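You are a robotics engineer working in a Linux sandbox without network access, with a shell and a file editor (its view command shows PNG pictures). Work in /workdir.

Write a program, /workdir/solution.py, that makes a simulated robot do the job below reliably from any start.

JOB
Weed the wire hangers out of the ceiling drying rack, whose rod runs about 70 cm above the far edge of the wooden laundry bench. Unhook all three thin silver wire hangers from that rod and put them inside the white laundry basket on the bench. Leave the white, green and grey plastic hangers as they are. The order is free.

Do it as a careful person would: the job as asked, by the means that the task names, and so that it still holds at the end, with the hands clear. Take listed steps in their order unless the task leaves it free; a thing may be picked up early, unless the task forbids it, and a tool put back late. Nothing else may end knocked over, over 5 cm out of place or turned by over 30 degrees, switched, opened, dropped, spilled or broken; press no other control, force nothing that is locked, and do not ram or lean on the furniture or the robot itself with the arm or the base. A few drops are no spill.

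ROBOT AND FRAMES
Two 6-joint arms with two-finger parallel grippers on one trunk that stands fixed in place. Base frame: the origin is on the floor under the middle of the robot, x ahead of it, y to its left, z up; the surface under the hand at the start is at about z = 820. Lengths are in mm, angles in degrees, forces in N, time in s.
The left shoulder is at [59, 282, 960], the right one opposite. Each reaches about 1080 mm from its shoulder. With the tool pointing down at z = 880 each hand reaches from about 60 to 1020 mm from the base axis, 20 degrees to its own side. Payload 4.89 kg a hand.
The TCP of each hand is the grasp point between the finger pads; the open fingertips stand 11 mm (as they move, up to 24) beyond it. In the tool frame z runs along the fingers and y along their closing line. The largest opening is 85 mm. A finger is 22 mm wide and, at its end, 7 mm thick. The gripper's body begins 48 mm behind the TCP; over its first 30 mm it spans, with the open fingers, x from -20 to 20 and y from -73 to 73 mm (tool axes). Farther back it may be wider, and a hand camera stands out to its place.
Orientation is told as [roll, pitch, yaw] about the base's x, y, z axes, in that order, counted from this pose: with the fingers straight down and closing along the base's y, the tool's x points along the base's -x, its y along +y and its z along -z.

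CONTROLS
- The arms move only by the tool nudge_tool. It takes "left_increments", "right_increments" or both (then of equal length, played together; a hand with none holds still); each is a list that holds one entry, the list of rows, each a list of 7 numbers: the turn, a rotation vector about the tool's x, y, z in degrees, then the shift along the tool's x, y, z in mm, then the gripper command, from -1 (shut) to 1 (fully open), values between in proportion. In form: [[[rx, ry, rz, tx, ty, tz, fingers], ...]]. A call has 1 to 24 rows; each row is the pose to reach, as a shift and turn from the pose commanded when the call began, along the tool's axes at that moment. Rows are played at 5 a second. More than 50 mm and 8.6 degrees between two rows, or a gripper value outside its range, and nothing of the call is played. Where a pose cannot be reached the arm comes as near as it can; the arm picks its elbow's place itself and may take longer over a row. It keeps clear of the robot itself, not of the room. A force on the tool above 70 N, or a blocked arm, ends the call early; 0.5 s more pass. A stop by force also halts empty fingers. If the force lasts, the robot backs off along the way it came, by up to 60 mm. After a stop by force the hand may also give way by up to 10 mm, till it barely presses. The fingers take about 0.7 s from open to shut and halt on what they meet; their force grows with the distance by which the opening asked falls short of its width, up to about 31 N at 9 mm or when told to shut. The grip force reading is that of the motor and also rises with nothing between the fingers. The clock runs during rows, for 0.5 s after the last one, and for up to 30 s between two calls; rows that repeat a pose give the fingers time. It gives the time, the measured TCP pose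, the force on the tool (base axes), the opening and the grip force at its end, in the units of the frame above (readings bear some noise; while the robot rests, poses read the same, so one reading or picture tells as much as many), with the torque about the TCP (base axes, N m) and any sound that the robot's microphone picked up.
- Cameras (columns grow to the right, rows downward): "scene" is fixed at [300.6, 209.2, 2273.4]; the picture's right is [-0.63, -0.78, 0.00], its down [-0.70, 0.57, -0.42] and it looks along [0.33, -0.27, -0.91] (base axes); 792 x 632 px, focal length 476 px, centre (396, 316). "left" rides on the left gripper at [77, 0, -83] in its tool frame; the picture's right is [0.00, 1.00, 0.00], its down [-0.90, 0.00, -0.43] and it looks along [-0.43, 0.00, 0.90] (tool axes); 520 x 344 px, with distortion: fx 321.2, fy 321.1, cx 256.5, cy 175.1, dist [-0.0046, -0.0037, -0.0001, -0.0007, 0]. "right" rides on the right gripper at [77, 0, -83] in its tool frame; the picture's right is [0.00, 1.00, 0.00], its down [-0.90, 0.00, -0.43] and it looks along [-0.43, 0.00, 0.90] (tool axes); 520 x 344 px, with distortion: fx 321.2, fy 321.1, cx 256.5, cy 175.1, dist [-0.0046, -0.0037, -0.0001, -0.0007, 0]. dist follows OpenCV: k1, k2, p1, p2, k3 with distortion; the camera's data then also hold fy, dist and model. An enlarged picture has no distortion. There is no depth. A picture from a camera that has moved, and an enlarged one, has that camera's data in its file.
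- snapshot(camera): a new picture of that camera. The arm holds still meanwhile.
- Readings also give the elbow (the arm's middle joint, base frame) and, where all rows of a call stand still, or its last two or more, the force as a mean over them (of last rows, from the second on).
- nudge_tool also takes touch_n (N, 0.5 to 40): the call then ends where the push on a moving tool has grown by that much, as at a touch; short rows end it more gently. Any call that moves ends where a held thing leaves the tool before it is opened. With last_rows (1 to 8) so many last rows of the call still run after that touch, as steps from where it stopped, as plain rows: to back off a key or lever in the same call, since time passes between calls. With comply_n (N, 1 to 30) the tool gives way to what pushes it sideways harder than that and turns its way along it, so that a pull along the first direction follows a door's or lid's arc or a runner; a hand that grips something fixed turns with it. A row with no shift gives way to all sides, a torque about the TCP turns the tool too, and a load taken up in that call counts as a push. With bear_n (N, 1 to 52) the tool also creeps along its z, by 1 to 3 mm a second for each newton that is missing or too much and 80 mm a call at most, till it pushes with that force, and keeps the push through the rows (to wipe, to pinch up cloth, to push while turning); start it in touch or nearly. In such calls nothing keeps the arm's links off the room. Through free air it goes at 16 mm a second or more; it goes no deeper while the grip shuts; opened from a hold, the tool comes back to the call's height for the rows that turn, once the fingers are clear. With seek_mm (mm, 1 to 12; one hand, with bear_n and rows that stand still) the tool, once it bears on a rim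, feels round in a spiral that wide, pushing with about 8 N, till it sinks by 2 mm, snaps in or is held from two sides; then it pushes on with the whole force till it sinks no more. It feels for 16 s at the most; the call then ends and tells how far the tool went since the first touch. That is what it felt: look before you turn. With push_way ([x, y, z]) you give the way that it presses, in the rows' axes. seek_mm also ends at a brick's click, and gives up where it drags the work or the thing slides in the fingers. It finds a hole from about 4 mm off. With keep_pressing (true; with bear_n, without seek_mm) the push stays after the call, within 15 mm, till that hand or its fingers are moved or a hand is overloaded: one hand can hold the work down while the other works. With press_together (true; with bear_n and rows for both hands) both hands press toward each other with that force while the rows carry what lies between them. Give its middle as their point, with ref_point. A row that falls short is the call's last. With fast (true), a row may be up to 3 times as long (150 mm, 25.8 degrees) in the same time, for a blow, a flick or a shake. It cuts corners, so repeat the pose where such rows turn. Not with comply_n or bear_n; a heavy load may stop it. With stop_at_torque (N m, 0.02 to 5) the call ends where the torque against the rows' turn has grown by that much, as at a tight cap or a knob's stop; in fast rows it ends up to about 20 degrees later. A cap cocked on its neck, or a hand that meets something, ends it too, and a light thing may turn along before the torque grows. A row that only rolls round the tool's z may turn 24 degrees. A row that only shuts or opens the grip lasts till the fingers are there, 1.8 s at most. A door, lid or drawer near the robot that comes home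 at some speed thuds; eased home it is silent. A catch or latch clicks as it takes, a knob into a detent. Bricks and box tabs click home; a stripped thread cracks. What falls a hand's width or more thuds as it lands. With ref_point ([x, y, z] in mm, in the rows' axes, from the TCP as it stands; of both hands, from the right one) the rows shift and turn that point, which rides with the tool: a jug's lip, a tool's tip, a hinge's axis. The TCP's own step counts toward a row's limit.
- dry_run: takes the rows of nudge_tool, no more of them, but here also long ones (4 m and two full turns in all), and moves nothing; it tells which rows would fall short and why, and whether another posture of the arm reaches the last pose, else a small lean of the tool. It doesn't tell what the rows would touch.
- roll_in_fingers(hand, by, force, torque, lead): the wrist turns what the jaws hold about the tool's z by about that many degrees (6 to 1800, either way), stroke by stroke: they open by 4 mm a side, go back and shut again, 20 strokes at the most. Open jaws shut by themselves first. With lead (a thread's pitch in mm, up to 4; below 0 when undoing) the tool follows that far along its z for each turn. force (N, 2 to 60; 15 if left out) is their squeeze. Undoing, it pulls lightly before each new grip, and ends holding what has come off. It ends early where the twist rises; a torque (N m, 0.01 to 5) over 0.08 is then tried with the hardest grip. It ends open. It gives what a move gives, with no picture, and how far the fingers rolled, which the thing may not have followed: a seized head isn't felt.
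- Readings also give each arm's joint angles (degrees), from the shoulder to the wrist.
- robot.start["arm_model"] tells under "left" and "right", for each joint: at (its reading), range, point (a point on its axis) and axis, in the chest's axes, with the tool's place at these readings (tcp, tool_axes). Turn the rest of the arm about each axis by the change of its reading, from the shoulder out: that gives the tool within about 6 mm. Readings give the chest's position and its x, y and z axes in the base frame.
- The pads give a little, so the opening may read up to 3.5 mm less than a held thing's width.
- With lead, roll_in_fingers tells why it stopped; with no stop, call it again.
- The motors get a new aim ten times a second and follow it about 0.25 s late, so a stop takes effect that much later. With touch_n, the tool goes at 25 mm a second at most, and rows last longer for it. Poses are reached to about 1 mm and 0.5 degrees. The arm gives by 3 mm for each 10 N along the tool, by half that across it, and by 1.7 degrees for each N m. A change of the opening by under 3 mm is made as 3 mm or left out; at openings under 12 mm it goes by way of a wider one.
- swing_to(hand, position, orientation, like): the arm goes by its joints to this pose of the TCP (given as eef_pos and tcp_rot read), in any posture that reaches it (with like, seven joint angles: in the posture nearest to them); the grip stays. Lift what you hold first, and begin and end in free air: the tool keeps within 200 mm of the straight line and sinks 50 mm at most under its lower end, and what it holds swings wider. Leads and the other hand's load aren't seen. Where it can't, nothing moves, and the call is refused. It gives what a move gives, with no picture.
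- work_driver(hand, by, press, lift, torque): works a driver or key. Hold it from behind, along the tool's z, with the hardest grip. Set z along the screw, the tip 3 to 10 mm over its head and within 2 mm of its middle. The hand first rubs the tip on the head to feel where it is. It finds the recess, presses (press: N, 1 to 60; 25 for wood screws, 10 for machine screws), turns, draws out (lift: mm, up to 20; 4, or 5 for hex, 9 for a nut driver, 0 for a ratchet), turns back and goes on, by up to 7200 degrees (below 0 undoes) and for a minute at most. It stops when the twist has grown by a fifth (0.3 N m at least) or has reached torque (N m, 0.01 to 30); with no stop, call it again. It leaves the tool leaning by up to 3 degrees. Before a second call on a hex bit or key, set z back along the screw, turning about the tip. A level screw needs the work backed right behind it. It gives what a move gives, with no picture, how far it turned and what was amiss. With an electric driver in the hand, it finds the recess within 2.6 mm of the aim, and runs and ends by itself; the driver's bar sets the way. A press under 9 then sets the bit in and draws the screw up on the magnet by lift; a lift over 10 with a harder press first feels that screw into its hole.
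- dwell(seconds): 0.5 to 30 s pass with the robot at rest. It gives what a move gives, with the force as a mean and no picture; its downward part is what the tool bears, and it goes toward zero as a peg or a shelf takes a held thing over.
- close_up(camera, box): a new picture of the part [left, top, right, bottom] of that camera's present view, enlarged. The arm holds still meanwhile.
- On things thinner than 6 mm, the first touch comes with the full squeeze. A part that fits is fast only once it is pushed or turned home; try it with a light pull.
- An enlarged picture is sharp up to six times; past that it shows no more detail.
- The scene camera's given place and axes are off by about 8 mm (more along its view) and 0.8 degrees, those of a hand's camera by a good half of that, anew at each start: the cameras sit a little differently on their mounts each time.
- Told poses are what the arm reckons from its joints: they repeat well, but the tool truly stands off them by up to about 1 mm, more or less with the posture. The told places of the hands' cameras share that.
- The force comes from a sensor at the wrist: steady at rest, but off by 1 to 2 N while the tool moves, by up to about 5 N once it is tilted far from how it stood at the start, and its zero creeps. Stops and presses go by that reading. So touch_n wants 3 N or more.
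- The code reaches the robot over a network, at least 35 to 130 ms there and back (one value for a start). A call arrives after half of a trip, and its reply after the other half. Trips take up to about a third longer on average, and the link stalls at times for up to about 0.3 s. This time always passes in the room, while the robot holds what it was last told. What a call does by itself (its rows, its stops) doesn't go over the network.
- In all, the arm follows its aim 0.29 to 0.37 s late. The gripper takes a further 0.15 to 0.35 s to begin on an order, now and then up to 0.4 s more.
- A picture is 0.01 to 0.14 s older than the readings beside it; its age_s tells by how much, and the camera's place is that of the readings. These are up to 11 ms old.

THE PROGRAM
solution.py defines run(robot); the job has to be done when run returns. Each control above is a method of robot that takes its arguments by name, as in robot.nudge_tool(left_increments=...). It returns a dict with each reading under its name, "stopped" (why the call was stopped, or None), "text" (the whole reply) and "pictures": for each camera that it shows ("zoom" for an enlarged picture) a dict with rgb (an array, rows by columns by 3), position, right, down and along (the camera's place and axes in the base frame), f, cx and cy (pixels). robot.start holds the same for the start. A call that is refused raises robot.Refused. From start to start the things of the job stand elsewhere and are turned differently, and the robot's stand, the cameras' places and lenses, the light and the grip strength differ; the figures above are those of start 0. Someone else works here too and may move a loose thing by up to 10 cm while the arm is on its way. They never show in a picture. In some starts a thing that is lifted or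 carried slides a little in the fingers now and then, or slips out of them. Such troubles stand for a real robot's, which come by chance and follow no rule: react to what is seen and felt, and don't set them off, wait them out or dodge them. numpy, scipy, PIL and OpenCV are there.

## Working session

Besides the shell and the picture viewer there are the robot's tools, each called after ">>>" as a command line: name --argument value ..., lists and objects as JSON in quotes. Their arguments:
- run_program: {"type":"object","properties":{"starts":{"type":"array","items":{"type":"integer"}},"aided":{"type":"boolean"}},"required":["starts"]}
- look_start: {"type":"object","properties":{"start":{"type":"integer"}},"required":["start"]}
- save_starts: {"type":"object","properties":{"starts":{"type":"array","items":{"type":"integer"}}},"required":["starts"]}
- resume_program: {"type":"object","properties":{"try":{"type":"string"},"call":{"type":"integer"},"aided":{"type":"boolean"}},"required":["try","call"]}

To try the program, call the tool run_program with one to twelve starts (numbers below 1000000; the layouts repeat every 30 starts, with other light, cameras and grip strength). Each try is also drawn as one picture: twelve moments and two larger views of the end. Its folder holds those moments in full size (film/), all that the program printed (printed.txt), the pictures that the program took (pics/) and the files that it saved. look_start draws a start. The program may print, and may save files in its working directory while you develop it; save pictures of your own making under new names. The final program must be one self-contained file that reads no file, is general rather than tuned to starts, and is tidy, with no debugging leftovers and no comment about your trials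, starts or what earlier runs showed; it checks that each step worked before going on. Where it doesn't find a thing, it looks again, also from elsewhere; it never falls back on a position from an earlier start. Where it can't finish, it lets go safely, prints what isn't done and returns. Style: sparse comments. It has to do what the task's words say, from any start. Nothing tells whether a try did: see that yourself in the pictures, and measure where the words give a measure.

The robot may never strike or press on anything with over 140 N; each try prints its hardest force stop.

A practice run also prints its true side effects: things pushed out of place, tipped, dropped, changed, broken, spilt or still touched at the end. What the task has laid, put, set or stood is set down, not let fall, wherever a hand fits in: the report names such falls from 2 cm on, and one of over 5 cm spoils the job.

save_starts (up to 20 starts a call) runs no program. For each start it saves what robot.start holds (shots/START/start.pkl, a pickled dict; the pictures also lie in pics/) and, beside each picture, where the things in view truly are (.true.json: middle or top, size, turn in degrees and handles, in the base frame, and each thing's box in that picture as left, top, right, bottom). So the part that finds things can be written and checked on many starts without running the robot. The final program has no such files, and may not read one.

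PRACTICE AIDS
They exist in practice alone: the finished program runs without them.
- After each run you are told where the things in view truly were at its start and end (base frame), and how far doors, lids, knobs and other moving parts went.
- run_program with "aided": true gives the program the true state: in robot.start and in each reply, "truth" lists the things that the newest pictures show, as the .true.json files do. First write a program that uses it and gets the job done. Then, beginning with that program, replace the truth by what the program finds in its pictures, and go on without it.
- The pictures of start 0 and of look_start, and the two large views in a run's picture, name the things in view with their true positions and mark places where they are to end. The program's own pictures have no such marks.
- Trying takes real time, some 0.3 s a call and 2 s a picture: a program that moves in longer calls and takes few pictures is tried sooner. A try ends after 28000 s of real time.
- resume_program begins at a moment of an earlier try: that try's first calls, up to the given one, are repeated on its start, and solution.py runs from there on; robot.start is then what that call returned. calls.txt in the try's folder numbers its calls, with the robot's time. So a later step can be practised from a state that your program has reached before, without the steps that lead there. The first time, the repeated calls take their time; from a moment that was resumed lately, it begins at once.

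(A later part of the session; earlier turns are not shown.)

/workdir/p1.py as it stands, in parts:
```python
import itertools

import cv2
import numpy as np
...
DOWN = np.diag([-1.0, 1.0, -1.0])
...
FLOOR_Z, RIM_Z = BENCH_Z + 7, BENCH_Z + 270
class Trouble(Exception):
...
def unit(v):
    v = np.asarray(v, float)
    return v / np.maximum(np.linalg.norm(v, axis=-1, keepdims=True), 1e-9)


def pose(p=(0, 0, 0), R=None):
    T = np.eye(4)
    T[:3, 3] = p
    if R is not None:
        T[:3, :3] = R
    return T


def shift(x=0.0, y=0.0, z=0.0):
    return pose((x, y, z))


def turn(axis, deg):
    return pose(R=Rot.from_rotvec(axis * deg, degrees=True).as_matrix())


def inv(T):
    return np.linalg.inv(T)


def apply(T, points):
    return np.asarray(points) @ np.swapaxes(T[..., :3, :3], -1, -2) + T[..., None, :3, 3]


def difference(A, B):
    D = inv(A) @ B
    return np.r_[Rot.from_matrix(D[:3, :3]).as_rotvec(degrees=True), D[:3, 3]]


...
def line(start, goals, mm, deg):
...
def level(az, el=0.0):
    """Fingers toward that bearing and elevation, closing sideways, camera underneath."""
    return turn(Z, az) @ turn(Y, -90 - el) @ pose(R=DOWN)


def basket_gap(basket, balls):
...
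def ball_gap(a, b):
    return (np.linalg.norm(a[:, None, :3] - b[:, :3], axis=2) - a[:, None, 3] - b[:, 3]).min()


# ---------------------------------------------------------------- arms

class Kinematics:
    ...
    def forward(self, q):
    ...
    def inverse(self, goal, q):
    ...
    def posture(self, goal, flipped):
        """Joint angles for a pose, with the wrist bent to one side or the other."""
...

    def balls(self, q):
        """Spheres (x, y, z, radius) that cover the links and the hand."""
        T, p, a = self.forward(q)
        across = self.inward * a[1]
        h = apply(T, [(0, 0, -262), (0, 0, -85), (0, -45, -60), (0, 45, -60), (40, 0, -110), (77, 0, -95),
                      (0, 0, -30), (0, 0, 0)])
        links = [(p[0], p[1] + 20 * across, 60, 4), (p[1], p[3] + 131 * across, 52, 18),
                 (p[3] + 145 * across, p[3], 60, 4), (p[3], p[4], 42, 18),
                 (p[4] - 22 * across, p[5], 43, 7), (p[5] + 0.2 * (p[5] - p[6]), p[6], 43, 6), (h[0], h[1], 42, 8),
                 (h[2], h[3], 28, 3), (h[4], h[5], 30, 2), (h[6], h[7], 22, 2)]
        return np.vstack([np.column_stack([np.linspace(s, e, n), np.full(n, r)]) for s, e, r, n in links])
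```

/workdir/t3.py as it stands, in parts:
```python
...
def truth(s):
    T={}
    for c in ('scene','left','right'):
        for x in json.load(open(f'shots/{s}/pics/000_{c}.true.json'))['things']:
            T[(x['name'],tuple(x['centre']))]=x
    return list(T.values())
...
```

```bash
cd /workdir && cat t3.py t5.py t2.py mont.py; cat e2.py; ls shots/0 shots/0/pics; cat shots/0/pics/*scene*.true.json | head -80
```

```text
from base import *
import pickle,json
from t2 import proj
def truth(s):
    T={}
    for c in ('scene','left','right'):
        for x in json.load(open(f'shots/{s}/pics/000_{c}.true.json'))['things']:
            T[(x['name'],tuple(x['centre']))]=x
    return list(T.values())
S=1.2
def rect(c,b,z):
    u,v=np.meshgrid(np.arange(-340,340,1/S),np.arange(240,-240,-1/S))
    P=np.array([*b['centre'][:2],z])+u[...,None]*heading(b['yaw'])+v[...,None]*heading(b['yaw']+90)
    a,bb=proj(c,P)
    im=cv2.remap(c['rgb'],(a-.5).astype('f4'),(bb-.5).astype('f4'),cv2.INTER_CUBIC)
    ov=im.copy()
    for g in range(-300,340,50):
        cv2.line(ov,(int((g+340)*S),0),(int((g+340)*S),2000),(255,255,0),1); cv2.putText(im,str(g),(int((g+340)*S),12),0,.45,(255,0,0))
    for g in range(-200,240,50):
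        cv2.line(ov,(0,int((240-g)*S)),(3000,int((240-g)*S)),(255,255,0),1); cv2.putText(im,str(g),(0,int((240-g)*S)),0,.45,(255,0,0))
    return cv2.addWeighted(im,.75,ov,.25,0)
if __name__=='__main__':
  rows=[]
  for s in (17,12):
    d=pickle.load(open(f'shots/{s}/start.pkl','rb'));b=[x for x in truth(s) if 'laundry' in x['name']][0]
    rows.append(np.hstack([rect(d['pictures']['scene'],b,z) for z in (1090,827)]))
  cv2.imwrite('v/a.png',np.vstack(rows)[...,::-1])
from p1 import *
import pickle,time
from t3 import truth
np.set_printoptions(precision=0,suppress=True,linewidth=170)
def end_grip(pitch): return shift(-203,0,11)@level(0,-pitch)@shift(z=-5)
def bar_grip(u,tilt,roll,flip):
    return shift(u)@turn(X,roll)@turn(Z,tilt)@turn(X,90)@turn(Z,180*flip)@shift(z=-14)
def laid(B,s): return B@turn(Z,180*s)@shift(0,80,FLOOR_Z+10)@turn(X,90)
if __name__=='__main__':
 for s in (0,1,2,4,5,7,10,11,12,15,18,19,24):
    d=pickle.load(open(f'shots/{s}/start.pkl','rb'));t=truth(s)
    b=[x for x in t if 'laundry' in x['name']][0];B=shift(*b['centre'][:2])@turn(Z,b['yaw'])
    K={k:Kinematics(d,k) for k in('left','right')}
    print('start',s,b['centre'],b['yaw'])
    for h in [x for x in t if x['name']=='wire hanger']:
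        H=shift(*h['centre'][:2],1326)@turn(Z,(h['yaw']+90)%180-90)
        o=[]
        for pitch in (0,10,20,30):
            q=K['right'].posture(H@shift(50,0,45)@end_grip(pitch))
            o.append(None if q is None else round(basket_gap(B,K['right'].balls(q))))
        print('   ',h['centre'],o,q)
    for k in K:
        res=[]
        for sg,tilt,roll,flip in itertools.product((0,1),(-20,0,20),(-15,0,15),(0,1)):
            q=K[k].posture(laid(B,sg)@bar_grip(0,tilt,roll,flip))
            if q is not None: res.append((round(basket_gap(B,K[k].balls(q))),sg,tilt,roll,flip,q))
        res.sort(key=lambda r:-r[0])
        print('   ',k,res[:1],[r[:5] for r in res if r[2]==0==r[3]])
from base import *
import pickle,sys
o=pickle.load(open('runs/003_start3/e1.pkl','rb'))
pics=[list(r['pictures'].values())[0] for r in o]
def proj(c,P):
    d=P-c['position']; z=d@c['along']
    return c['cx']+c['f']*(d@c['right'])/z, c['cy']+c['f']*(d@c['down'])/z
S=3.6
def rect(c,y,yaw):
    u,z=np.meshgrid(np.arange(-230,230,1/S),np.arange(1535,1285,-1/S))
    P=np.array([940,y,0])+u[...,None]*heading(yaw)+z[...,None]*UP
    a,b=proj(c,P)
    im=cv2.remap(c['rgb'],(a-.5).astype('f4'),(b-.5).astype('f4'),cv2.INTER_CUBIC)
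    im=cv2.convertScaleAbs(im,alpha=1.4)
    ov=im.copy()
    for g in range(-220,230,20):
        cv2.line(ov,(int((g+230)*S),0),(int((g+230)*S),2000),(255,255,0),1); cv2.putText(im,str(g),(int((g+230)*S),12),0,.45,(255,0,0))
    for g in range(1300,1535,20):
        cv2.line(ov,(0,int((1535-g)*S)),(3000,int((1535-g)*S)),(255,255,0),1); cv2.putText(im,str(g),(0,int((1535-g)*S)),0,.45,(255,0,0))
    return cv2.addWeighted(im,.75,ov,.25,0)
if __name__=='__main__':
    cv2.imwrite('v/a.png',np.vstack([rect(pics[i],-297,4) for i in (6,3)])[...,::-1])
import sys
from PIL import Image, ImageDraw
def mont(files,out,cols=3,scale=1.0,labels=None):
    ims=[Image.open(f).convert('RGB') if isinstance(f,str) else Image.fromarray(f) for f in files]
    w=max(i.width for i in ims);h=max(i.height for i in ims)
    w=int(w*scale);h=int(h*scale)
    rows=(len(ims)+cols-1)//cols
    M=Image.new('RGB',(w*cols,h*rows))
    for k,i in enumerate(ims):
        i=i.resize((int(i.width*scale),int(i.height*scale)),Image.LANCZOS)
        ImageDraw.Draw(i).text((3,3),str(labels[k]) if labels else (files[k][-32:] if isinstance(files[k],str) else str(k)),fill=(255,255,0))
        M.paste(i,(w*(k%cols),h*(k//cols)))
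    M.save(out)
if __name__=='__main__':
    mont(sys.argv[4:],sys.argv[1],int(sys.argv[2]),float(sys.argv[3]))

import pickle
def end_grip(pitch): return shift(-203,0,11)@level(0,-pitch)@shift(z=-5)
def bar_grip(u,tilt,roll,flip):
    return shift(u)@turn(X,roll)@turn(Z,tilt)@turn(X,90)@turn(Z,180*flip)@shift(z=-14)
def laid(B,s): return B@turn(Z,180*s)@shift(0,80,FLOOR_Z+10)@turn(X,90)
def zoom(robot,P,half):
    c=robot.start['pictures']['scene']
    d=np.array(P)-c['position']; z=d@c['along']
    u,v=c['cx']+c['f']*(d@c['right'])/z, c['cy']+c['f']*(d@c['down'])/z
    h=c['f']*half/z
    robot.close_up(camera='scene',box=[int(max(0,u-h*1.25)),int(max(0,v-h)),int(min(792,u+h*1.25)),int(min(632,v+h))])
def tr(r): print('   truth',[(x['centre'],x['yaw'],x['tilt'],x['foot_top_z']) for x in r['truth'] if x['name']=='wire hanger'])
def run(robot):
    np.set_printoptions(precision=1,suppress=True)
    R,L=Arm(robot,'right'),Arm(robot,'left')
    t=robot.start['truth']
    b=[x for x in t if 'laundry' in x['name']][0];B=shift(*b['centre'][:2])@turn(Z,b['yaw'])
    hs=sorted([x for x in t if x['name']=='wire hanger'],key=lambda x:x['centre'][1])
    Hh=shift(450,30,1280)@turn(Z,70)@turn(Y,30)@turn(X,90)
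    G=bar_grip(0,0,15,0)
    wait=shift(-80,140,-30)@Hh@G@shift(z=-160)
    L.swing(wait)
    for h in hs[:2]:
        az=(h['yaw']+90)%180-90; s=1 if abs(h['yaw'])<90 else -1
        H=shift(*h['centre'][:2],1326)@turn(Z,az)
        E=end_grip(20)
        R.command=30/42.5-1
        R.swing(H@shift(-130)@E)
        R.move(H@shift(-50)@E)
        robot.snapshot(camera='right')
        R.move(H@E,mm=15)
        robot.snapshot(camera='right')
        R.fingers(0)
        print('fk err',difference(R.tool,R.kin.forward(R.q)[0]), difference(R.tool,H@E))
        tr(robot.snapshot(camera='right'))
        hook=H[:3,3]+[0,0,160]
        for seg in ([(0,16),(4,23)],[(11,30)],[(24,42),(40,42),(47,27)]):
            R.move(*[H@shift(s*u,0,v)@E for u,v in seg],mm=7)
            zoom(robot,hook,70)
        tr(robot.snapshot(camera='right'))
        R.move(H@shift(s*47,0,-42)@E,mm=15)
        back=H@shift(-203-170,0,-10)@turn(Y,20)@shift(203)
        R.move(H@shift(-50,0,-45)@E,back@E,mm=25)
        R.swing(Hh@E,mm=25,deg=5)
        R.move(Hh@E)
        tr(robot.snapshot(camera='scene'))
        print('expected centre',apply(R.tool@inv(E),[(0,0,83)]))
        L.command=40/42.5-1
        L.swing(Hh@G@shift(z=-130))
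        robot.snapshot(camera='left')
        L.move(Hh@G@shift(z=-40))
        robot.snapshot(camera='left')
        L.move(Hh@G,mm=15)
        L.fingers(0)
        tr(robot.snapshot(camera='left'))
        R.fingers(30)
        R.move(Hh@E@shift(z=-60),shift(0,-60,0)@Hh@E@shift(z=-70))
        tr(robot.snapshot(camera='left'))
        P=laid(B,1)
        L.swing(shift(z=340)@P@G,mm=25,deg=5)
        tr(robot.snapshot(camera='left'))
        print('expected centre',apply(L.tool@inv(G),[(0,0,83)]))
        L.move(shift(z=30)@P@G,mm=25)
        tr(robot.snapshot(camera='left'))
        print('expected centre',apply(L.tool@inv(G),[(0,0,83)]))
        L.move(shift(z=-5)@P@G,mm=3,touch_n=4)
        tr(robot.snapshot(camera='scene'))
        L.fingers(25)
        tr(robot.snapshot(camera='left'))
        L.move(shift(z=340)@P@G)
        L.swing(wait)
shots/0:
pics
start.pkl

shots/0/pics:
000_left.json
000_left.png
000_left.true.json
000_right.json
000_right.png
000_right.true.json
000_scene.json
000_scene.png
000_scene.true.json
{"time_s": 0.0, "things": [{"name": "wire hanger", "centre": [940.0, -297.0, 1409.0], "size": [423.0, 4.0, 220.0], "yaw": 4.0, "tilt": 0, "foot_top_z": [1299.0, 1519.0], "box": [333, 110, 448, 222]}, {"name": "laundry basket", "centre": [530.0, -51.0, 955.0], "size": [580.0, 390.0, 270.0], "yaw": -12.0, "tilt": 0, "foot_top_z": [820.0, 1090.0], "handles": [[256.0, 10.0, 1075.0], [804.0, -112.0, 1075.0]], "box": [313, 275, 524, 512]}, {"name": "wire hanger", "centre": [940.0, -210.0, 1409.0], "size": [423.0, 4.0, 220.0], "yaw": 163.0, "tilt": 0, "foot_top_z": [1299.0, 1519.0], "box": [331, 123, 393, 256]}, {"name": "wire hanger", "centre": [940.0, -141.0, 1409.0], "size": [423.0, 4.0, 220.0], "yaw": -17.0, "tilt": 0, "foot_top_z": [1299.0, 1519.0], "box":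 [309, 136, 369, 273]}, {"name": "plastic hanger", "centre": [940.0, 289.0, 1410.0], "size": [409.0, 6.0, 215.0], "yaw": -175.0, "tilt": 0, "foot_top_z": [1303.0, 1518.0], "box": [129, 246, 237, 372]}]}
```

View /workdir/start0/pics/000_scene.png

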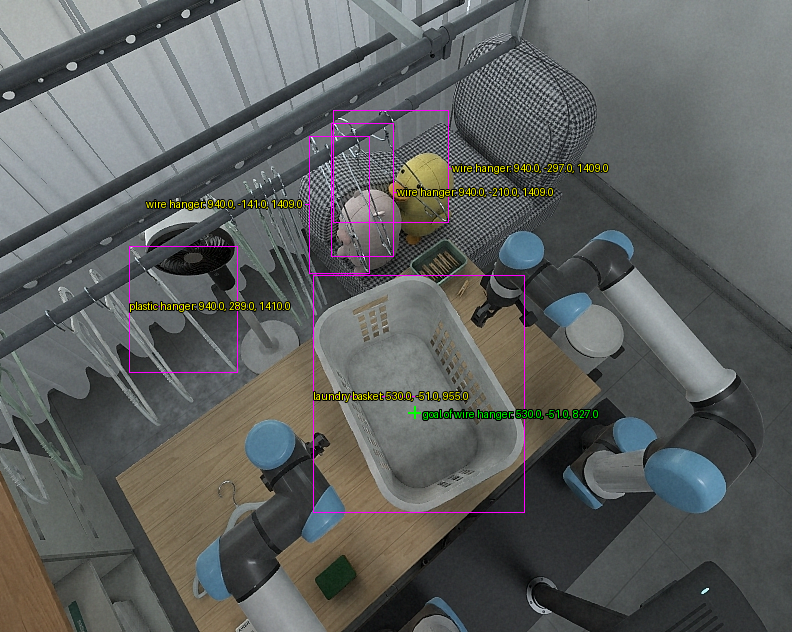

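```bash
cd /workdir && cat > u1.py <<'EOF'
from p1 import *
import pickle,time
from t3 import truth
np.set_printoptions(precision=0,suppress=True,linewidth=170)
def arc(B,side,flip,th,tau):
    P=B@turn(Z,180*side)@shift(0,-100,FLOOR_Z)
    return P@shift(0,194*np.sin(np.radians(th)),194*np.cos(np.radians(th)))@turn(X,-tau)@turn(Z,90+180*flip)@pose(R=DOWN)@shift(z=-3)
for s in range(30):
    d=pickle.load(open(f'shots/{s}/start.pkl','rb'));t=truth(s)
    b=[x for x in t if 'laundry' in x['name']][0];B=shift(*b['centre'][:2])@turn(Z,b['yaw'])
    K=Kinematics(d,'left')
    out=[]
    for th in (82,72):
        res=[]
        for side,flip,fl,tau in itertools.product((0,1),(0,1),(0,1),(0,-8,-16,-24,-32)):
            q=K.posture(arc(B,side,flip,th,tau),fl)
            if q is not None: res.append((round(basket_gap(B,K.balls(q)[:-2])),side,flip,fl,tau))
        res.sort(key=lambda r:-r[0])
        out.append([[r for r in res if r[2]==f and r[3]==fl][:1] for f,fl in ((0,0),(1,0),(0,1),(1,1))] if th==82 else res[:1])
    print(s,b['centre'][:2],b['yaw'],*out)
EOF
python3 u1.py
```

```text
0 [530.0, -51.0] -12.0 [[(27, 1, 0, 0, 0)], [(-5, 0, 1, 0, -32)], [(-25, 0, 0, 1, -32)], [(-25, 0, 1, 1, -32)]] [(38, 1, 0, 0, 0)]
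1 [357.0, -420.0] 89.0 [[(-5, 0, 0, 0, 0)], [(-13, 0, 1, 0, -16)], [], []] [(17, 0, 0, 0, 0)]
2 [357.0, -157.0] 90.0 [[(51, 0, 0, 0, -16)], [(30, 0, 1, 0, -32)], [(-2, 1, 0, 1, -32)], [(-2, 1, 1, 1, -32)]] [(70, 0, 0, 0, -24)]
3 [380.0, -149.0] -90.0 [[(50, 1, 0, 0, -24)], [(30, 1, 1, 0, -32)], [(-1, 0, 0, 1, -32)], [(-1, 0, 1, 1, -32)]] [(70, 1, 0, 0, -24)]
4 [358.0, -160.0] -90.0 [[(51, 1, 0, 0, -16)], [(30, 1, 1, 0, -32)], [(-2, 0, 0, 1, -32)], [(-2, 0, 1, 1, -32)]] [(69, 1, 0, 0, -24)]
5 [356.0, -250.0] -90.0 [[(38, 1, 0, 0, -16)], [(30, 1, 1, 0, -32)], [(-45, 1, 0, 1, -8)], [(-45, 1, 1, 1, -8)]] [(60, 1, 0, 0, -16)]
6 [380.0, -164.0] -90.0 [[(50, 1, 0, 0, -16)], [(30, 1, 1, 0, -32)], [(-1, 0, 0, 1, -32)], [(-1, 0, 1, 1, -32)]] [(69, 1, 0, 0, -24)]
7 [352.0, -135.0] 83.0 [[(57, 0, 0, 0, -24)], [(30, 0, 1, 0, -32)], [(4, 1, 0, 1, -32)], [(4, 1, 1, 1, -32)]] [(70, 0, 0, 0, -24)]
8 [380.0, -213.0] -90.0 [[(44, 1, 0, 0, -16)], [(30, 1, 1, 0, -32)], [(-30, 1, 0, 1, -16)], [(-30, 1, 1, 1, -16)]] [(62, 1, 0, 0, -16)]
9 [380.0, -89.0] -90.0 [[(57, 1, 0, 0, -24)], [(30, 1, 1, 0, -32)], [(2, 0, 0, 1, -32)], [(2, 0, 1, 1, -32)]] [(70, 1, 0, 0, -24)]
10 [344.0, -250.0] -90.0 [[(39, 1, 0, 0, -16)], [(30, 1, 1, 0, -32)], [(-41, 1, 0, 1, -8)], [(-41, 1, 1, 1, -8)]] [(60, 1, 0, 0, -16)]
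11 [407.0, -162.0] 74.0 [[(59, 0, 0, 0, -32)], [(30, 0, 1, 0, -32)], [(20, 1, 0, 1, -32)], [(20, 1, 1, 1, -32)]] [(71, 0, 0, 0, -24)]
12 [374.0, 107.0] -91.0 [[(61, 1, 0, 0, -32)], [(30, 1, 1, 0, -32)], [(28, 0, 0, 1, -32)], [(28, 0, 1, 1, -32)]] [(73, 1, 0, 0, -24)]
13 [380.0, -176.0] -90.0 [[(48, 1, 0, 0, -16)], [(30, 1, 1, 0, -32)], [(-2, 0, 0, 1, -32)], [(-2, 0, 1, 1, -32)]] [(67, 1, 0, 0, -24)]
14 [380.0, -201.0] -90.0 [[(45, 1, 0, 0, -16)], [(30, 1, 1, 0, -32)], [(-3, 0, 0, 1, -32)], [(-3, 0, 1, 1, -32)]] [(64, 1, 0, 0, -24)]
15 [336.0, -110.0] 92.0 [[(55, 0, 0, 0, -24)], [(29, 0, 1, 0, -32)], [(-3, 1, 0, 1, -32)], [(-3, 1, 1, 1, -32)]] [(73, 0, 0, 0, -24)]
16 [380.0, -195.0] -90.0 [[(46, 1, 0, 0, -16)], [(30, 1, 1, 0, -32)], [(-2, 0, 0, 1, -32)], [(-2, 0, 1, 1, -32)]] [(64, 1, 0, 0, -24)]
17 [407.0, -154.0] -92.0 [[(51, 1, 0, 0, -24)], [(30, 1, 1, 0, -32)], [(2, 0, 0, 1, -32)], [(2, 0, 1, 1, -32)]] [(71, 1, 0, 0, -24)]
18 [352.0, -234.0] 88.0 [[(42, 0, 0, 0, -16)], [(30, 0, 1, 0, -32)], [(-45, 0, 0, 1, -16)], [(-46, 0, 1, 1, -16)]] [(62, 0, 0, 0, -16)]
19 [342.0, -250.0] -90.0 [[(39, 1, 0, 0, -16)], [(30, 1, 1, 0, -32)], [(-41, 1, 0, 1, -8)], [(-40, 1, 1, 1, -8)]] [(60, 1, 0, 0, -16)]
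20 [380.0, -205.0] -90.0 [[(45, 1, 0, 0, -16)], [(30, 1, 1, 0, -32)], [(-3, 0, 0, 1, -32)], [(-3, 0, 1, 1, -32)]] [(63, 1, 0, 0, -24)]
21 [380.0, -145.0] -90.0 [[(51, 1, 0, 0, -24)], [(30, 1, 1, 0, -32)], [(-1, 0, 0, 1, -32)], [(-1, 0, 1, 1, -32)]] [(71, 1, 0, 0, -24)]
22 [380.0, -122.0] -90.0 [[(54, 1, 0, 0, -24)], [(30, 1, 1, 0, -32)], [(0, 0, 0, 1, -32)], [(0, 0, 1, 1, -32)]] [(71, 1, 0, 0, -24)]
23 [362.0, -127.0] 90.0 [[(53, 0, 0, 0, -24)], [(30, 0, 1, 0, -32)], [(-1, 1, 0, 1, -32)], [(-1, 1, 1, 1, -32)]] [(71, 0, 0, 0, -24)]
24 [337.0, -250.0] -90.0 [[(39, 1, 0, 0, -16)], [(30, 1, 1, 0, -32)], [(-38, 1, 0, 1, -8)], [(-38, 1, 1, 1, -8)]] [(61, 1, 0, 0, -16)]
25 [380.0, -111.0] -90.0 [[(55, 1, 0, 0, -24)], [(30, 1, 1, 0, -32)], [(1, 0, 0, 1, -32)], [(1, 0, 1, 1, -32)]] [(71, 1, 0, 0, -24)]
26 [380.0, -204.0] -90.0 [[(45, 1, 0, 0, -16)], [(30, 1, 1, 0, -32)], [(-3, 0, 0, 1, -32)], [(-3, 0, 1, 1, -32)]] [(63, 1, 0, 0, -24)]
27 [380.0, -182.0] -90.0 [[(47, 1, 0, 0, -16)], [(30, 1, 1, 0, -32)], [(-2, 0, 0, 1, -32)], [(-2, 0, 1, 1, -32)]] [(66, 1, 0, 0, -24)]
28 [380.0, -182.0] -90.0 [[(47, 1, 0, 0, -16)], [(30, 1, 1, 0, -32)], [(-2, 0, 0, 1, -32)], [(-2, 0, 1, 1, -32)]] [(66, 1, 0, 0, -24)]
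29 [380.0, -182.0] -90.0 [[(47, 1, 0, 0, -16)], [(30, 1, 1, 0, -32)], [(-2, 0, 0, 1, -32)], [(-2, 0, 1, 1, -32)]] [(66, 1, 0, 0, -24)]
```

```bash
cd /workdir && cat > p2.py <<'EOF'


class Arm:
    def __init__(self, robot, side):
        self.robot, self.side = robot, side
        self.kin = Kinematics(robot.start, side)
        self.read(robot.start)
        self.opening = self.width if self.width > 8 else 0.0
        self.load = None

    def read(self, reply):
        s = self.side
        self.last = reply
        R = Rot.from_euler("xyz", reply[s + "_tcp_rot"], degrees=True).as_matrix()
        self.tool = pose(reply[s + "_eef_pos"], R @ DOWN)
        self.q = np.array(reply[s + "_joint angles"], float)
        self.width = reply[s + "_grip_width"]
        self.force = np.array(reply[s + "_contact_force"], float)

    def play(self, poses, **options):
        command = min(1.0, self.opening / 42.5 - 1)
        for k in range(0, len(poses), 24):
            rows = [difference(self.tool, T).tolist() + [command] for T in poses[k:k + 24]]
            reply = self.robot.nudge_tool(**{self.side + "_increments": [rows]}, **options)
            self.read(reply)
            s = self.side  #DBG
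            if reply["stopped"] or "heard" in reply["text"] or "leant" in reply["text"]: print("  t", reply["time_s"], s, reply[s + "_eef_pos"], "F", reply[s + "_contact_force"], "w", self.width, reply[s+"_gripper_force"], [l for l in reply["text"].split("\n") if not l.startswith(("left_", "right_", "chest", "time_s")) and "joints allow" not in l])  #DBG
            if reply["stopped"]:
                return reply["stopped"]

    def move(self, *goals, mm=40.0, deg=7.0, **options):
        return self.play(line(self.tool, goals, mm, deg), **options)

    def fingers(self, opening):
        self.opening = opening
        self.play([self.tool] * 2)

    def balls(self):
        return self.kin.balls(self.q, self.load)
EOF
python3 - <<'EOF'
s=open('/workdir/p1.py').read()
s=s.replace('''    def balls(self, q):
        """Spheres (x, y, z, radius) that cover the links and the hand."""''','''    def balls(self, q, load=None):
        """Spheres (x, y, z, radius) that cover the links, the hand and a hanger held at `load`."""''')
s=s.replace('''        return np.vstack([np.column_stack([np.linspace(s, e, n), np.full(n, r)]) for s, e, r, n in links])
''','''        balls = [np.column_stack([np.linspace(s, e, n), np.full(n, r)]) for s, e, r, n in links]
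        return np.vstack(balls if load is None else balls + [hanger_balls(T @ load)])
''')
s=s.replace('''# ---------------------------------------------------------------- arms
''','''def resample(corners, step):
    """Points along a polyline, and its direction at each."""
    corners = np.asarray(corners, float)
    along = np.r_[0, np.cumsum(np.linalg.norm(np.diff(corners, axis=0), axis=1))]
    cuts = np.linspace(0, along[-1], max(2, round(along[-1] / step) + 1))
    p = np.column_stack([np.interp(cuts, along, c) for c in corners.T])
    return (p[1:] + p[:-1]) / 2, unit(p[1:] - p[:-1])


def curves(polylines, step):
    return [np.vstack(part) for part in zip(*(resample(c, step) for c in polylines))]


# A hanger's frame: origin in the middle of its bar, x along the bar, z toward the hook.
HALF = [(0, 0), (195, 0), (200, 1), (207, 5), (210, 13), (208, 24), (200, 37), (187, 48.5), (170, 57.5), (150, 62),
        (140, 59.5), (129, 53.5), (120, 58), (100, 68), (60, 83), (20, 98), (10, 104), (4, 116), (0, 122)]
HOOK = [(0, 122), (0, 133), (10, 142), (20, 152), (24, 164), (23, 175), (17, 185), (9, 189.5), (0, 191),
        (-9, 189), (-17, 184), (-22, 173), (-23, 160)]
LUG = [(136, -2), (136, -14), (143, -23), (152, -25), (160, -23), (165, -18), (165, -12)]


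def flat(outline, sign):
    return [(sign * u, 0, v) for u, v in outline]


BODY = [flat(part, sign) for part in (HALF, LUG) for sign in (-1, 1)]
HULL = curves(BODY + [flat(HOOK, 1)], 24)[0]


def hanger_balls(H):
    return np.column_stack([apply(H, HULL), np.full(len(HULL), 5.0)])


# ---------------------------------------------------------------- arms
''')
open('/workdir/p1.py','w').write(s)
EOF
cat > p4.py <<'EOF'


# ---------------------------------------------------------------- planning

RING_V, FOOT_V = 167.0, -27.0
END_GRIP = shift(-164, 0, 60) @ level(0, 24) @ turn(Z, 180) @ shift(z=-5)
LEAN = 18.0


def hook_grip(side):
    """The tool in the hanger's frame: jaws across the hook, the hand leaning away from its camera."""
    return shift(z=RING_V) @ turn(Z, 180 * side) @ turn(X, -LEAN) @ turn(Z, 90) @ pose(R=DOWN)


def tipping(pivot, tipped, lean):
    """The tool that holds the hook of a hanger tipped that far about its lower edge."""
    return pivot @ turn(X, -tipped) @ shift(z=RING_V - FOOT_V) @ turn(X, tipped - lean) @ turn(Z, 90) @ pose(R=DOWN)


class Room:
    def __init__(self, basket):
        self.basket = basket
        self.rack = np.array([700.0, 1290.0])

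    def gap(self, balls, other=None, rack=True):
        gaps = [basket_gap(self.basket, balls)]
        if rack:
            d = self.rack - balls[:, [0, 2]]
            gaps.append((np.linalg.norm(np.maximum(d, 0), axis=1) + np.minimum(d.max(1), 0) - balls[:, 3]).min())
        if other is not None:
            gaps.append(ball_gap(balls, other) - 15)
        return min(gaps)

    def follow(self, kin, q, poses, load=None, **options):
        """The least clearance along these poses, and the joint angles at their end."""
        least = np.inf
        for T in poses:
            q, before = kin.inverse(T, q), q
            if q is None or np.abs(q - before).max() > 45:
                return -np.inf, before
            least = min(least, self.gap(kin.balls(q, load), **options))
        return least, q

    def route(self, arm, goal, flipped, other):
        kin = arm.kin
        q = kin.posture(goal, flipped)
        if q is None:
            raise Trouble(f"the {arm.side} hand cannot reach its goal")

        def by_joints(a, b):
            return [kin.forward(v)[0] for v in np.linspace(a, b, int(np.abs(b - a).max() / 7) + 2)[1:]]

        def ways():
            if (arm.q[5] < 0) == flipped and abs(q[6] - arm.q[6]) < 170:
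                yield line(arm.tool, [goal], 40, 7)
            yield by_joints(arm.q, q)
            for lift, fold in ((-15, 0), (0, -20), (-25, 15), (-20, -15)):
                via = (arm.q + q) / 2 + [0, lift, 0, fold, 0, 0, 0]
                yield by_joints(arm.q, via) + by_joints(via, q)

        wanted = min([35] + [self.gap(kin.balls(v, arm.load), other) - 3 for v in (arm.q, q)])
        best = (-np.inf, None)
        for way in ways():
            best = max(best, (self.follow(kin, arm.q, way, arm.load, other=other)[0], way), key=lambda b: b[0])
            if best[0] >= wanted:
                break
        if best[0] < wanted: print("route gap", round(best[0]), round(wanted))  #DBG
        if best[0] < min(wanted, 8):
            raise Trouble(f"the {arm.side} arm has no free way")
        return best[1][:-1] + [goal]

    def lay_plan(self, kin, other=None):
        """Where the hanger's lower edge lands, how far it is tipped over, and the hand's last lean."""
        plans = []
        for side, tipped, lean in itertools.product((0, 1), (84, 78, 72), (0, -10, -20)):
            pivot = self.basket @ turn(Z, 180 * side) @ shift(0, -97, FLOOR_Z)
            q = kin.posture(tipping(pivot, 0, LEAN), False)
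            if q is not None:
                arc = [tipping(pivot, *a) for a in np.linspace((0, LEAN), (tipped, lean), 5)]
                gap = self.follow(kin, q, arc, other=other)[0]
                plans.append((min(gap, 22) + 0.05 * gap + tipped, gap, pivot, tipped, lean))
        if not plans:
            raise Trouble("the basket is out of reach")
        return max(plans, key=lambda p: p[0])[1:]

    def meeting(self, right, left, pivot):
        """Where the hanger changes hands, and from which side its hook is taken."""
        plans = []
        for x, y, z, az, pitch in itertools.product((460, 520, 580), (-140, -70, 0, 70), (1210, 1250), (30, 50, 70), (12, 22)):
            H = shift(x, y, z) @ turn(Z, az) @ turn(Y, pitch)
            side = int(H[:3, 1] @ pivot[:3, 1] < 0)
            G = H @ hook_grip(side)
            ql = left.posture(G @ shift(z=-90), False)
            qr = None if ql is None else right.posture(H @ END_GRIP, True)
            if qr is not None:
                gap = min(self.gap(right.balls(qr, inv(END_GRIP))),
                          self.follow(right, qr, [H @ END_GRIP @ shift(z=-90)])[0],
                          self.follow(left, ql, [G], other=right.balls(qr))[0])
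                plans.append((min(gap, 45) - 0.05 * az - 0.02 * y, gap, H, side, (x, y, z, az, pitch), qr, ql))
        return max(plans, key=lambda p: p[0])[1:]
EOF
cat > u2.py <<'EOF'
exec(open('p1.py').read()+open('p2.py').read()+open('p4.py').read())
import pickle,time
from t3 import truth
np.set_printoptions(precision=0,suppress=True,linewidth=170)
for s in (0,1,3,5,7,11,12,15,24):
    d=pickle.load(open(f'shots/{s}/start.pkl','rb'));t=truth(s)
    b=[x for x in t if 'laundry' in x['name']][0];B=shift(*b['centre'][:2])@turn(Z,b['yaw'])
    KL,KR=Kinematics(d,'left'),Kinematics(d,'right');W=Room(B);t0=time.time()
    g,P,tp,ln=W.lay_plan(KL)
    m=W.meeting(KR,KL,P)
    print(s,round(g),P[:2,1],tp,ln,'|',round(m[0]),m[2:],round(time.time()-t0,1))
EOF
python3 u2.py
```

```text
Traceback (most recent call last):
  File "/workdir/u2.py", line 10, in <module>
    m=W.meeting(KR,KL,P)
  File "<string>", line 326, in meeting
ValueError: max() iterable argument is empty
```

```bash
cd /workdir && sed -i 's/for s in (0,1,3/for s in (1,3/' u2.py && python3 u2.py; cat > u3.py <<'EOF'
exec(open('p1.py').read()+open('p2.py').read()+open('p4.py').read())
import pickle,time
np.set_printoptions(precision=0,suppress=True,linewidth=170)
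d=pickle.load(open(f'shots/3/start.pkl','rb'))
KL,KR=Kinematics(d,'left'),Kinematics(d,'right')
print(KL.limits, KL.point, KL.axis)
H=shift(520,0,1210)@turn(Z,50)@turn(Y,22)
for side in (0,1):
    G=H@hook_grip(side)
    print(G[:3,3],G[:3,:3]*100,KL.posture(G,False),KL.posture(G@shift(z=-90),False))
print(KR.posture(H@END_GRIP,True))
EOF
python3 u3.py
```

```text
[[-167.  -92.    0.    5.  -63. -167. -172.]
 [ 167.  109.    0.  161.  270.  167.  172.]] [[  60.  420.  960.]
 [  59.  282.  960.]
 [  59.  282.  960.]
 [  32.  413. 1384.]
 [ 414.  410. 1472.]
 [ 413.  283. 1472.]
 [ 513.  282. 1372.]] [[ 0.  0. -1.]
 [ 0.  1.  0.]
 [ 0.  0.  0.]
 [ 0.  1.  0.]
 [-0. -1.  0.]
 [ 1. -0.  0.]
 [ 0. -0.  1.]]
[ 560.   48. 1365.] [[ 80. -60.   1.]
 [-52. -71. -47.]
 [ 29.  37. -88.]] [ 14.  14.   0.  46.  68.  63. 159.] [  9.  24.   0.  16.  45.  62. 154.]
[ 560.   48. 1365.] [[-65.  60. -47.]
 [ 70.  71.  -7.]
 [ 29. -37. -88.]] None None
[ -1. -24.   0. 104.  -7. -39.   2.]Traceback (most recent call last):
  File "/workdir/u2.py", line 9, in <module>
    g,P,tp,ln=W.lay_plan(KL)
              ~~~~~~~~~~^^^^
  File "<string>", line 309, in lay_plan
Trouble: the basket is out of reach
```

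```bash
cd /workdir && sed -i 's/> 812:/> 806:/' p1.py && python3 - <<'EOF'
s=open('/workdir/p4.py').read()
i=s.index('    def lay_plan')
s=s[:i]+'''    def lay_plan(self, kin):
        """How a hanger that hangs from this arm enters the basket, lands on edge and is tipped flat."""
        plans = []
        grip = hook_grip(0)
        for side in (0, 1):
            pivot = self.basket @ turn(Z, 180 * side) @ shift(0, -97, FLOOR_Z)
            landing = tipping(pivot, 0, LEAN)
            q = kin.posture(landing, False)
            if q is None:
                continue
            ways_in, ways_down = [], []
            for tilt in (0, 12, -12, 22, -22, 32, -32):
                rise = RIM_Z - FLOOR_Z + 62 + 2.6 * abs(tilt)
                entry = pivot @ shift(tilt, 30, rise) @ turn(Y, tilt) @ grip
                way = line(landing, [entry], 60, 10)
                gap, end = self.follow(kin, q, way)
                gap = min([gap] + [self.gap(hanger_balls(T @ inv(grip))) + 12 for T in way])
                ways_in.append((min(gap, 25) + 0.3 * min(end[3], 40) - 0.05 * abs(tilt), gap, entry, tilt, end))
            for tipped, lean in itertools.product((84, 79), (0, -10, -20)):
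                gap = self.follow(kin, q, [tipping(pivot, *a) for a in np.linspace((0, LEAN), (tipped, lean), 5)])[0]
                ways_down.append((min(gap, 22) + 0.05 * gap + tipped, gap, tipped, lean))
            _, gap_in, entry, tilt, end = max(ways_in, key=first)
            _, gap_down, tipped, lean = max(ways_down, key=first)
            plans.append((min(gap_in, gap_down), pivot, entry, tipped, lean, (gap_in, gap_down, tilt, end)))
        return max(plans, key=first, default=(-np.inf,))

    def meeting(self, giver, taker, grips, flipped):
        """Where a hanger that is held by its end changes hands, and which of the grips takes it."""
        plans = []
        for x, y, z, az, pitch in itertools.product((400, 460, 520), (-60, 20, 100, 180), (1215, 1260), (45, 65, 85), (0, 12, 24)):
            H = shift(x, giver.inward * y, z) @ turn(Z, giver.inward * az) @ turn(Y, pitch)
            for grip in grips:
                qt = taker.posture(H @ grip @ shift(z=-70), flipped)
                qg = None if qt is None or abs(qt[6]) > 135 else giver.posture(H @ END_GRIP, True)
                if qg is not None and qg[5] < -20:
                    gap = min(self.gap(giver.balls(qg, inv(END_GRIP))),
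                              self.follow(giver, qg, [H @ END_GRIP @ shift(z=-90)])[0],
                              self.follow(taker, qt, [H @ grip], other=giver.balls(qg))[0])
                    plans.append((min(gap, 40) + 0.3 * min(qt[3], 45) - 0.05 * az - 0.02 * y, gap, H, grip, (x, y, z, az, pitch), qg, qt))
        return max(plans, key=first)[1:]
'''
s=s.replace('key=lambda b: b[0]','key=first').replace('''class Room:''','''def first(entry):
    return entry[0]


class Room:''')
open('/workdir/p4.py','w').write(s)
EOF
cat > u2.py <<'EOF'
exec(open('p1.py').read()+open('p2.py').read()+open('p4.py').read())
import pickle,time
from t3 import truth
np.set_printoptions(precision=0,suppress=True,linewidth=170,legacy='1.25')
for s in (0,1,3,5,7,11,12,15,24):
    d=pickle.load(open(f'shots/{s}/start.pkl','rb'));t=truth(s)
    b=[x for x in t if 'laundry' in x['name']][0];B=shift(*b['centre'][:2])@turn(Z,b['yaw'])
    KL,KR=Kinematics(d,'left'),Kinematics(d,'right');W=Room(B);t0=time.time()
    for K in (KL,KR):
        p=W.lay_plan(K)
        print(s,'   ',len(p)>1 and (p[1][:2,1],p[3:5],np.array(p[5][:3]),p[5][3]),end='')
    m=W.meeting(KR,KL,[hook_grip(0),hook_grip(1)],False)
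    print('\n       ',round(m[0]),m[3:],round(time.time()-t0,1))
    if s in(1,5):
        m=W.meeting(KR,KL,[turn(Z,180)@END_GRIP],True);print('  dbl   ',round(m[0]),m[3:])
        m=W.meeting(KL,KR,[hook_grip(0),hook_grip(1)],False);print('  dbl   ',round(m[0]),m[3:])
EOF
python3 u2.py
```

```text
0     (array([-0., -1.]), (84, 0), array([27., 22., 12.]), array([ 38.,  20.,   0.,  38.,  61., 111., -63.]))0     (array([0., 1.]), (84, 0), array([ 39.,  22., -12.]), array([ 32.,  13.,   0.,  45.,  54., 111., -43.]))
        120 ((400, 180, 1215, 45, 12), array([  55.,  -15.,    0.,  107.,   15., -100.,   -2.]), array([ -5.,  -6.,   0.,  50.,  47.,  69., 132.])) 0.8
1     False1     (array([ 1., -0.]), (84, 0), array([ 20.,  -1., -32.]), array([ 18.,  -4.,   0.,  57.,  23., 112.,  30.]))
        74 ((400, 180, 1215, 45, 12), array([  55.,  -15.,    0.,  107.,   15., -100.,   -2.]), array([ -5.,  -6.,   0.,  50.,  47.,  69., 132.])) 0.6
  dbl    -28 ((460, -60, 1260, 85, 12), array([-26.,  -9.,   0., 124., 174., -24., 151.]), array([-11.,  12.,   0., 131., 164., -39., 116.]))
  dbl    73 ((400, 180, 1215, 45, 12), array([  55.,  -15.,    0.,  107.,   15., -100.,   -2.]), array([ -5.,  -6.,   0.,  50.,  47.,  69., 132.]))
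3     (array([-1., -0.]), (84, -20), array([48., 31., 12.]), array([  43.,   14.,    0.,   52.,   87.,   94., -136.]))3     (array([1., 0.]), (84, -10), array([52., 31.,  0.]), array([21., -4.,  0., 65., 43., 84., 20.]))
        117 ((400, 180, 1215, 45, 12), array([  55.,  -15.,    0.,  107.,   15., -100.,   -2.]), array([ -5.,  -6.,   0.,  50.,  47.,  69., 132.])) 1.2
5     (array([-1., -0.]), (84, -20), array([46., 31., 22.]), array([  47.,   16.,    0.,   50.,   94.,   89., -130.]))5     (array([1., 0.]), (84, -10), array([52., 31.,  0.]), array([  7., -14.,   0.,  72.,  40.,  88.,   6.]))
        73 ((400, 180, 1215, 45, 12), array([  55.,  -15.,    0.,  107.,   15., -100.,   -2.]), array([ -5.,  -6.,   0.,  50.,  47.,  69., 132.])) 1.1
  dbl    -31 ((460, -60, 1260, 85, 12), array([-26.,  -9.,   0., 124., 174., -24., 151.]), array([-11.,  12.,   0., 131., 164., -39., 116.]))
  dbl    69 ((400, 180, 1215, 45, 12), array([  55.,  -15.,    0.,  107.,   15., -100.,   -2.]), array([ -5.,  -6.,   0.,  50.,  47.,  69., 132.]))
7     (array([-1.,  0.]), (84, -20), array([52., 31.,  0.]), array([  50.,   22.,    0.,   42.,   77.,  102., -138.]))7     (array([ 1., -0.]), (84, -10), array([52., 31.,  0.]), array([25., -6.,  0., 67., 45., 81., 30.]))
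        85 ((400, 180, 1215, 45, 12), array([  55.,  -15.,    0.,  107.,   15., -100.,   -2.]), array([ -5.,  -6.,   0.,  50.,  47.,  69., 132.])) 0.7
11     (array([-1.,  0.]), (84, -20), array([48., 31., 12.]), array([  41.,   21.,    0.,   42.,   84.,   87., -153.]))11     (array([ 1., -0.]), (84, -10), array([52., 31.,  0.]), array([18., -3.,  0., 64., 46., 80., 33.]))
        107 ((400, 180, 1215, 45, 12), array([  55.,  -15.,    0.,  107.,   15., -100.,   -2.]), array([ -5.,  -6.,   0.,  50.,  47.,  69., 132.])) 0.8
12     (array([ 1., -0.]), (84, -10), array([52., 31.,  0.]), array([27., -1.,  0., 62., 44., 82., 25.]))12     (array([-1.,  0.]), (84, -20), array([52., 31.,  0.]), array([  47.,   20.,    0.,   45.,   77.,  103., -133.]))
        85 ((400, 180, 1215, 45, 12), array([  55.,  -15.,    0.,  107.,   15., -100.,   -2.]), array([ -5.,  -6.,   0.,  50.,  47.,  69., 132.])) 0.8
15     (array([-1., -0.]), (84, -20), array([52., 31.,  0.]), array([  50.,   17.,    0.,   49.,   77.,  104., -129.]))15     (array([1., 0.]), (84, -10), array([52., 31.,  0.]), array([29., -5.,  0., 66., 44., 82., 26.]))
        100 ((400, 180, 1215, 45, 12), array([  55.,  -15.,    0.,  107.,   15., -100.,   -2.]), array([ -5.,  -6.,   0.,  50.,  47.,  69., 132.])) 0.7
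24     (array([-1., -0.]), (84, -10), array([46., 31., 22.]), array([  48.,   14.,    0.,   52.,   94.,   89., -128.]))24     (array([1., 0.]), (84, -10), array([52., 31.,  0.]), array([  7., -17.,   0.,  74.,  39.,  88.,   7.]))
        54 ((400, 180, 1215, 45, 12), array([  55.,  -15.,    0.,  107.,   15., -100.,   -2.]), array([ -5.,  -6.,   0.,  50.,  47.,  69., 132.])) 0.7
```

```bash
cd /workdir && python3 - <<'EOF'
s=open('/workdir/p4.py').read()
i=s.index('def hook_grip'); j=s.index('def first')
s=s[:i]+'''def hook_grip(skew, lean=LEAN):
    """The tool in the hanger's frame: jaws across the hook, the hand leaning away from its camera."""
    return shift(z=RING_V) @ turn(Y, skew) @ turn(X, -lean) @ turn(Z, 90) @ pose(R=DOWN)


def tipping(foot, skew, tipped, lean, steps):
    """Tool poses that tip a hanger over its lower edge while the hook swivels in the jaws."""
    return [foot @ turn(X, -a) @ shift(z=-FOOT_V) @ hook_grip(skew, b - a)
            for a, b in np.linspace((0, LEAN), (tipped, lean), steps + 1)]


def upright(p):
    return pose(p[:3]) @ turn(Z, p[3]) @ turn(Y, p[4]) @ turn(X, p[5])


def bearings(H):
    return np.r_[H[:3, 3], Rot.from_matrix(H[:3, :3]).as_euler("ZYX", degrees=True)]


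'''+s[j:]
i=s.index('    def lay_plan')
s=s[:i]+'''    def carry(self, kin, q, grip, start, goal, other=None):
        """A way on which the hanger keeps hanging straight, turned whichever way round the wrist allows."""
        a, b = bearings(start), bearings(goal)
        ways = []
        for spin in ((b[3] - a[3]) % 360, (b[3] - a[3]) % 360 - 360):
            b[3] = a[3] + spin
            n = int(max(np.linalg.norm(b[:3] - a[:3]) / 25, np.linalg.norm(b[3:] - a[3:]) / 7)) + 1
            way = [upright(p) @ grip for p in np.linspace(a, b, n + 1)[1:]]
            gap = self.follow(kin, q, way, inv(grip), other=other)[0]
            ways.append((min(gap, 25) - 0.01 * abs(spin), gap, way))
        return max(ways, key=first)[1:]

    def lay_plan(self, kin, skews=(0, 12, -12)):
        """How a hanger that hangs from this arm enters the basket, lands on edge and is tipped flat."""
        plans = []
        for side, skew in itertools.product((0, 1), skews):
            foot = self.basket @ turn(Z, 180 * side) @ shift(0, -97, FLOOR_Z)
            grip = hook_grip(skew)
            landing = foot @ shift(z=-FOOT_V) @ grip
            q = kin.posture(landing, False)
            if q is None:
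                continue
            ways_in, ways_down = [], []
            for tilt in (0, 12, -12, 22, -22, 30, -30):
                entry = foot @ shift(tilt, 30, RIM_Z - FLOOR_Z + 62 + 2.6 * abs(tilt)) @ turn(Y, tilt)
                way = line(landing, [entry @ grip], 60, 10)
                gap, end = self.follow(kin, q, way)
                gap = min([gap] + [self.gap(hanger_balls(T @ inv(grip))) + 12 for T in way])
                ways_in.append((min(gap, 22) + 0.3 * min(end[3], 35) - 0.05 * abs(tilt), gap, entry, tilt, end))
            for tipped, lean in itertools.product((84, 79, 74, 69), (0, -10, -20)):
                gap = self.follow(kin, q, tipping(foot, skew, tipped, lean, 4))[0]
                ways_down.append((min(gap, 16) + 0.1 * gap + tipped, gap, tipped, lean))
            score_in, gap_in, entry, tilt, end = max(ways_in, key=first)
            score_down, gap_down, tipped, lean = max(ways_down, key=first)
            plan = SimpleNamespace(gap=min(gap_in, gap_down), foot=foot, entry=entry, skew=skew, tipped=tipped, lean=lean)
            plan.dbg = (foot[:2, 1], np.array([gap_in, gap_down, skew, tilt, tipped, lean]), end)  #DBG
            plans.append((score_in + score_down - 0.2 * abs(skew), plan))
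        plan = max(plans, key=first, default=(0, None))[1]
        if plan is None or plan.gap < 5:
            raise Trouble("the floor of the basket is out of reach")
        return plan

    def meeting(self, giver, taker, lay):
        """Where a hanger that is held by its end changes hands, and how its hook is taken."""
        plans = []
        for x, y, z, az, pitch in itertools.product((420, 470, 520), (-60, 10, 80, 150), (1215, 1260), (30, 45, 60), (12, 22)):
            H = upright((x, y, z, az, pitch, 0))
            for grip in (hook_grip(lay.skew), turn(Z, 180) @ hook_grip(lay.skew)):
                qt = taker.posture(H @ grip @ shift(z=-90), False)
                qg = None if qt is None or abs(qt[6]) > 150 else giver.posture(H @ END_GRIP, True)
                if qg is not None and qg[5] < -30:
                    gap, q = self.follow(taker, qt, [H @ grip], other=giver.balls(qg))
                    gap = min(gap, self.gap(giver.balls(qg, inv(END_GRIP))),
                              self.follow(giver, qg, [H @ END_GRIP @ shift(z=-110)])[0])
                    plans.append((min(gap, 40) + 0.3 * min(qt[3], 40) - 0.03 * abs(q[6]) - 0.01 * y, H, grip, q, (gap, x, y, z, az, pitch), qg))
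        for _, H, grip, q, *dbg in sorted(plans, key=first, reverse=True)[:12]:
            if self.carry(taker, q, hook_grip(lay.skew), H @ grip @ inv(hook_grip(lay.skew)), lay.entry)[0] > 15:
                print("meeting", np.array(dbg[0]), dbg[1], q)  #DBG
                return H, grip
        raise Trouble("the hands have no place to meet")
'''
open('/workdir/p4.py','w').write(s)
s=open('/workdir/p1.py').read()
s=s.replace('import itertools\n','import itertools\nfrom types import SimpleNamespace\n')
open('/workdir/p1.py','w').write(s)
EOF
cat > u2.py <<'EOF'
exec(open('p1.py').read()+open('p2.py').read()+open('p4.py').read())
import pickle,time
from t3 import truth
np.set_printoptions(precision=0,suppress=True,linewidth=170,legacy='1.25')
for s,dx,dy in [(s,0,0) for s in (0,1,3,5,7,11,12,15,24)]+[(5,0,-100),(1,80,0),(0,0,-100),(0,80,0),(12,0,100)]:
    d=pickle.load(open(f'shots/{s}/start.pkl','rb'));t=truth(s)
    b=[x for x in t if 'laundry' in x['name']][0];B=shift(dx,dy)@shift(*b['centre'][:2])@turn(Z,b['yaw'])
    KL,KR=Kinematics(d,'left'),Kinematics(d,'right');W=Room(B);t0=time.time()
    try:
        p=W.lay_plan(KL)
        print(s,dx,dy,p.dbg)
        m=W.meeting(KR,KL,p)
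    except Trouble as e: print(s,dx,dy,e)
EOF
python3 u2.py
```

```text
0 0 0 (array([-0., -1.]), array([27., 22.,  0., 12., 84.,  0.]), array([ 38.,  20.,   0.,  38.,  61., 111., -63.]))
0 0 0 the hands have no place to meet
1 0 0 (array([-1.,  0.]), array([44., 21., 12., 30., 69.,  0.]), array([  51.,   26.,    0.,   43.,  114.,   80., -119.]))
1 0 0 the hands have no place to meet
3 0 0 (array([-1., -0.]), array([ 52.,  31.,   0.,   0.,  84., -20.]), array([  49.,   27.,    0.,   34.,   73.,  104., -132.]))
3 0 0 the hands have no place to meet
5 0 0 (array([-1., -0.]), array([ 46.,  31.,   0.,  22.,  84., -20.]), array([  47.,   16.,    0.,   50.,   94.,   89., -130.]))
5 0 0 the hands have no place to meet
7 0 0 (array([-1.,  0.]), array([ 52.,  31.,   0.,   0.,  84., -20.]), array([  50.,   22.,    0.,   42.,   77.,  102., -138.]))
7 0 0 the hands have no place to meet
11 0 0 (array([-1.,  0.]), array([ 48.,  31.,   0.,  12.,  84., -20.]), array([  41.,   21.,    0.,   42.,   84.,   87., -153.]))
11 0 0 the hands have no place to meet
12 0 0 (array([ 1., -0.]), array([ 52.,  31.,   0.,   0.,  84., -10.]), array([27., -1.,  0., 62., 44., 82., 25.]))
meeting [  77.  420.   80. 1215.   45.   12.] [ 35. -30.   0. 116.   8. -81.   2.] [ 14.  -3.   0.  62.  69.  71. 152.]
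15 0 0 (array([-1., -0.]), array([ 52.,  31.,   0.,   0.,  84., -20.]), array([  50.,   17.,    0.,   49.,   77.,  104., -129.]))
15 0 0 the hands have no place to meet
24 0 0 (array([-1., -0.]), array([ 48.,  31.,   0.,  12.,  84., -10.]), array([  53.,   26.,    0.,   34.,   80.,   97., -127.]))
24 0 0 the hands have no place to meet
5 0 -100 (array([-1., -0.]), array([ 44.,  24.,   0.,  30.,  79., -10.]), array([  49.,   22.,    0.,   43.,  100.,   86., -124.]))
5 0 -100 the hands have no place to meet
1 80 0 the floor of the basket is out of reach
0 0 -100 (array([-0., -1.]), array([27., 22., 12., 12., 84.,  0.]), array([ 47.,  27.,   0.,  32.,  68., 118., -54.]))
0 0 -100 the hands have no place to meet
0 80 0 (array([-0., -1.]), array([24., 22., 12., 12., 84.,  0.]), array([ 35.,  20.,   0.,  44.,  79., 116., -67.]))
0 80 0 the hands have no place to meet
12 0 100 (array([ 1., -0.]), array([ 52.,  31.,   0.,   0.,  84., -10.]), array([ 13., -10.,   0.,  69.,  42.,  86.,  12.]))
meeting [  77.  420.   80. 1215.   45.   12.] [ 35. -30.   0. 116.   8. -81.   2.] [ 14.  -3.   0.  62.  69.  71. 152.]
```

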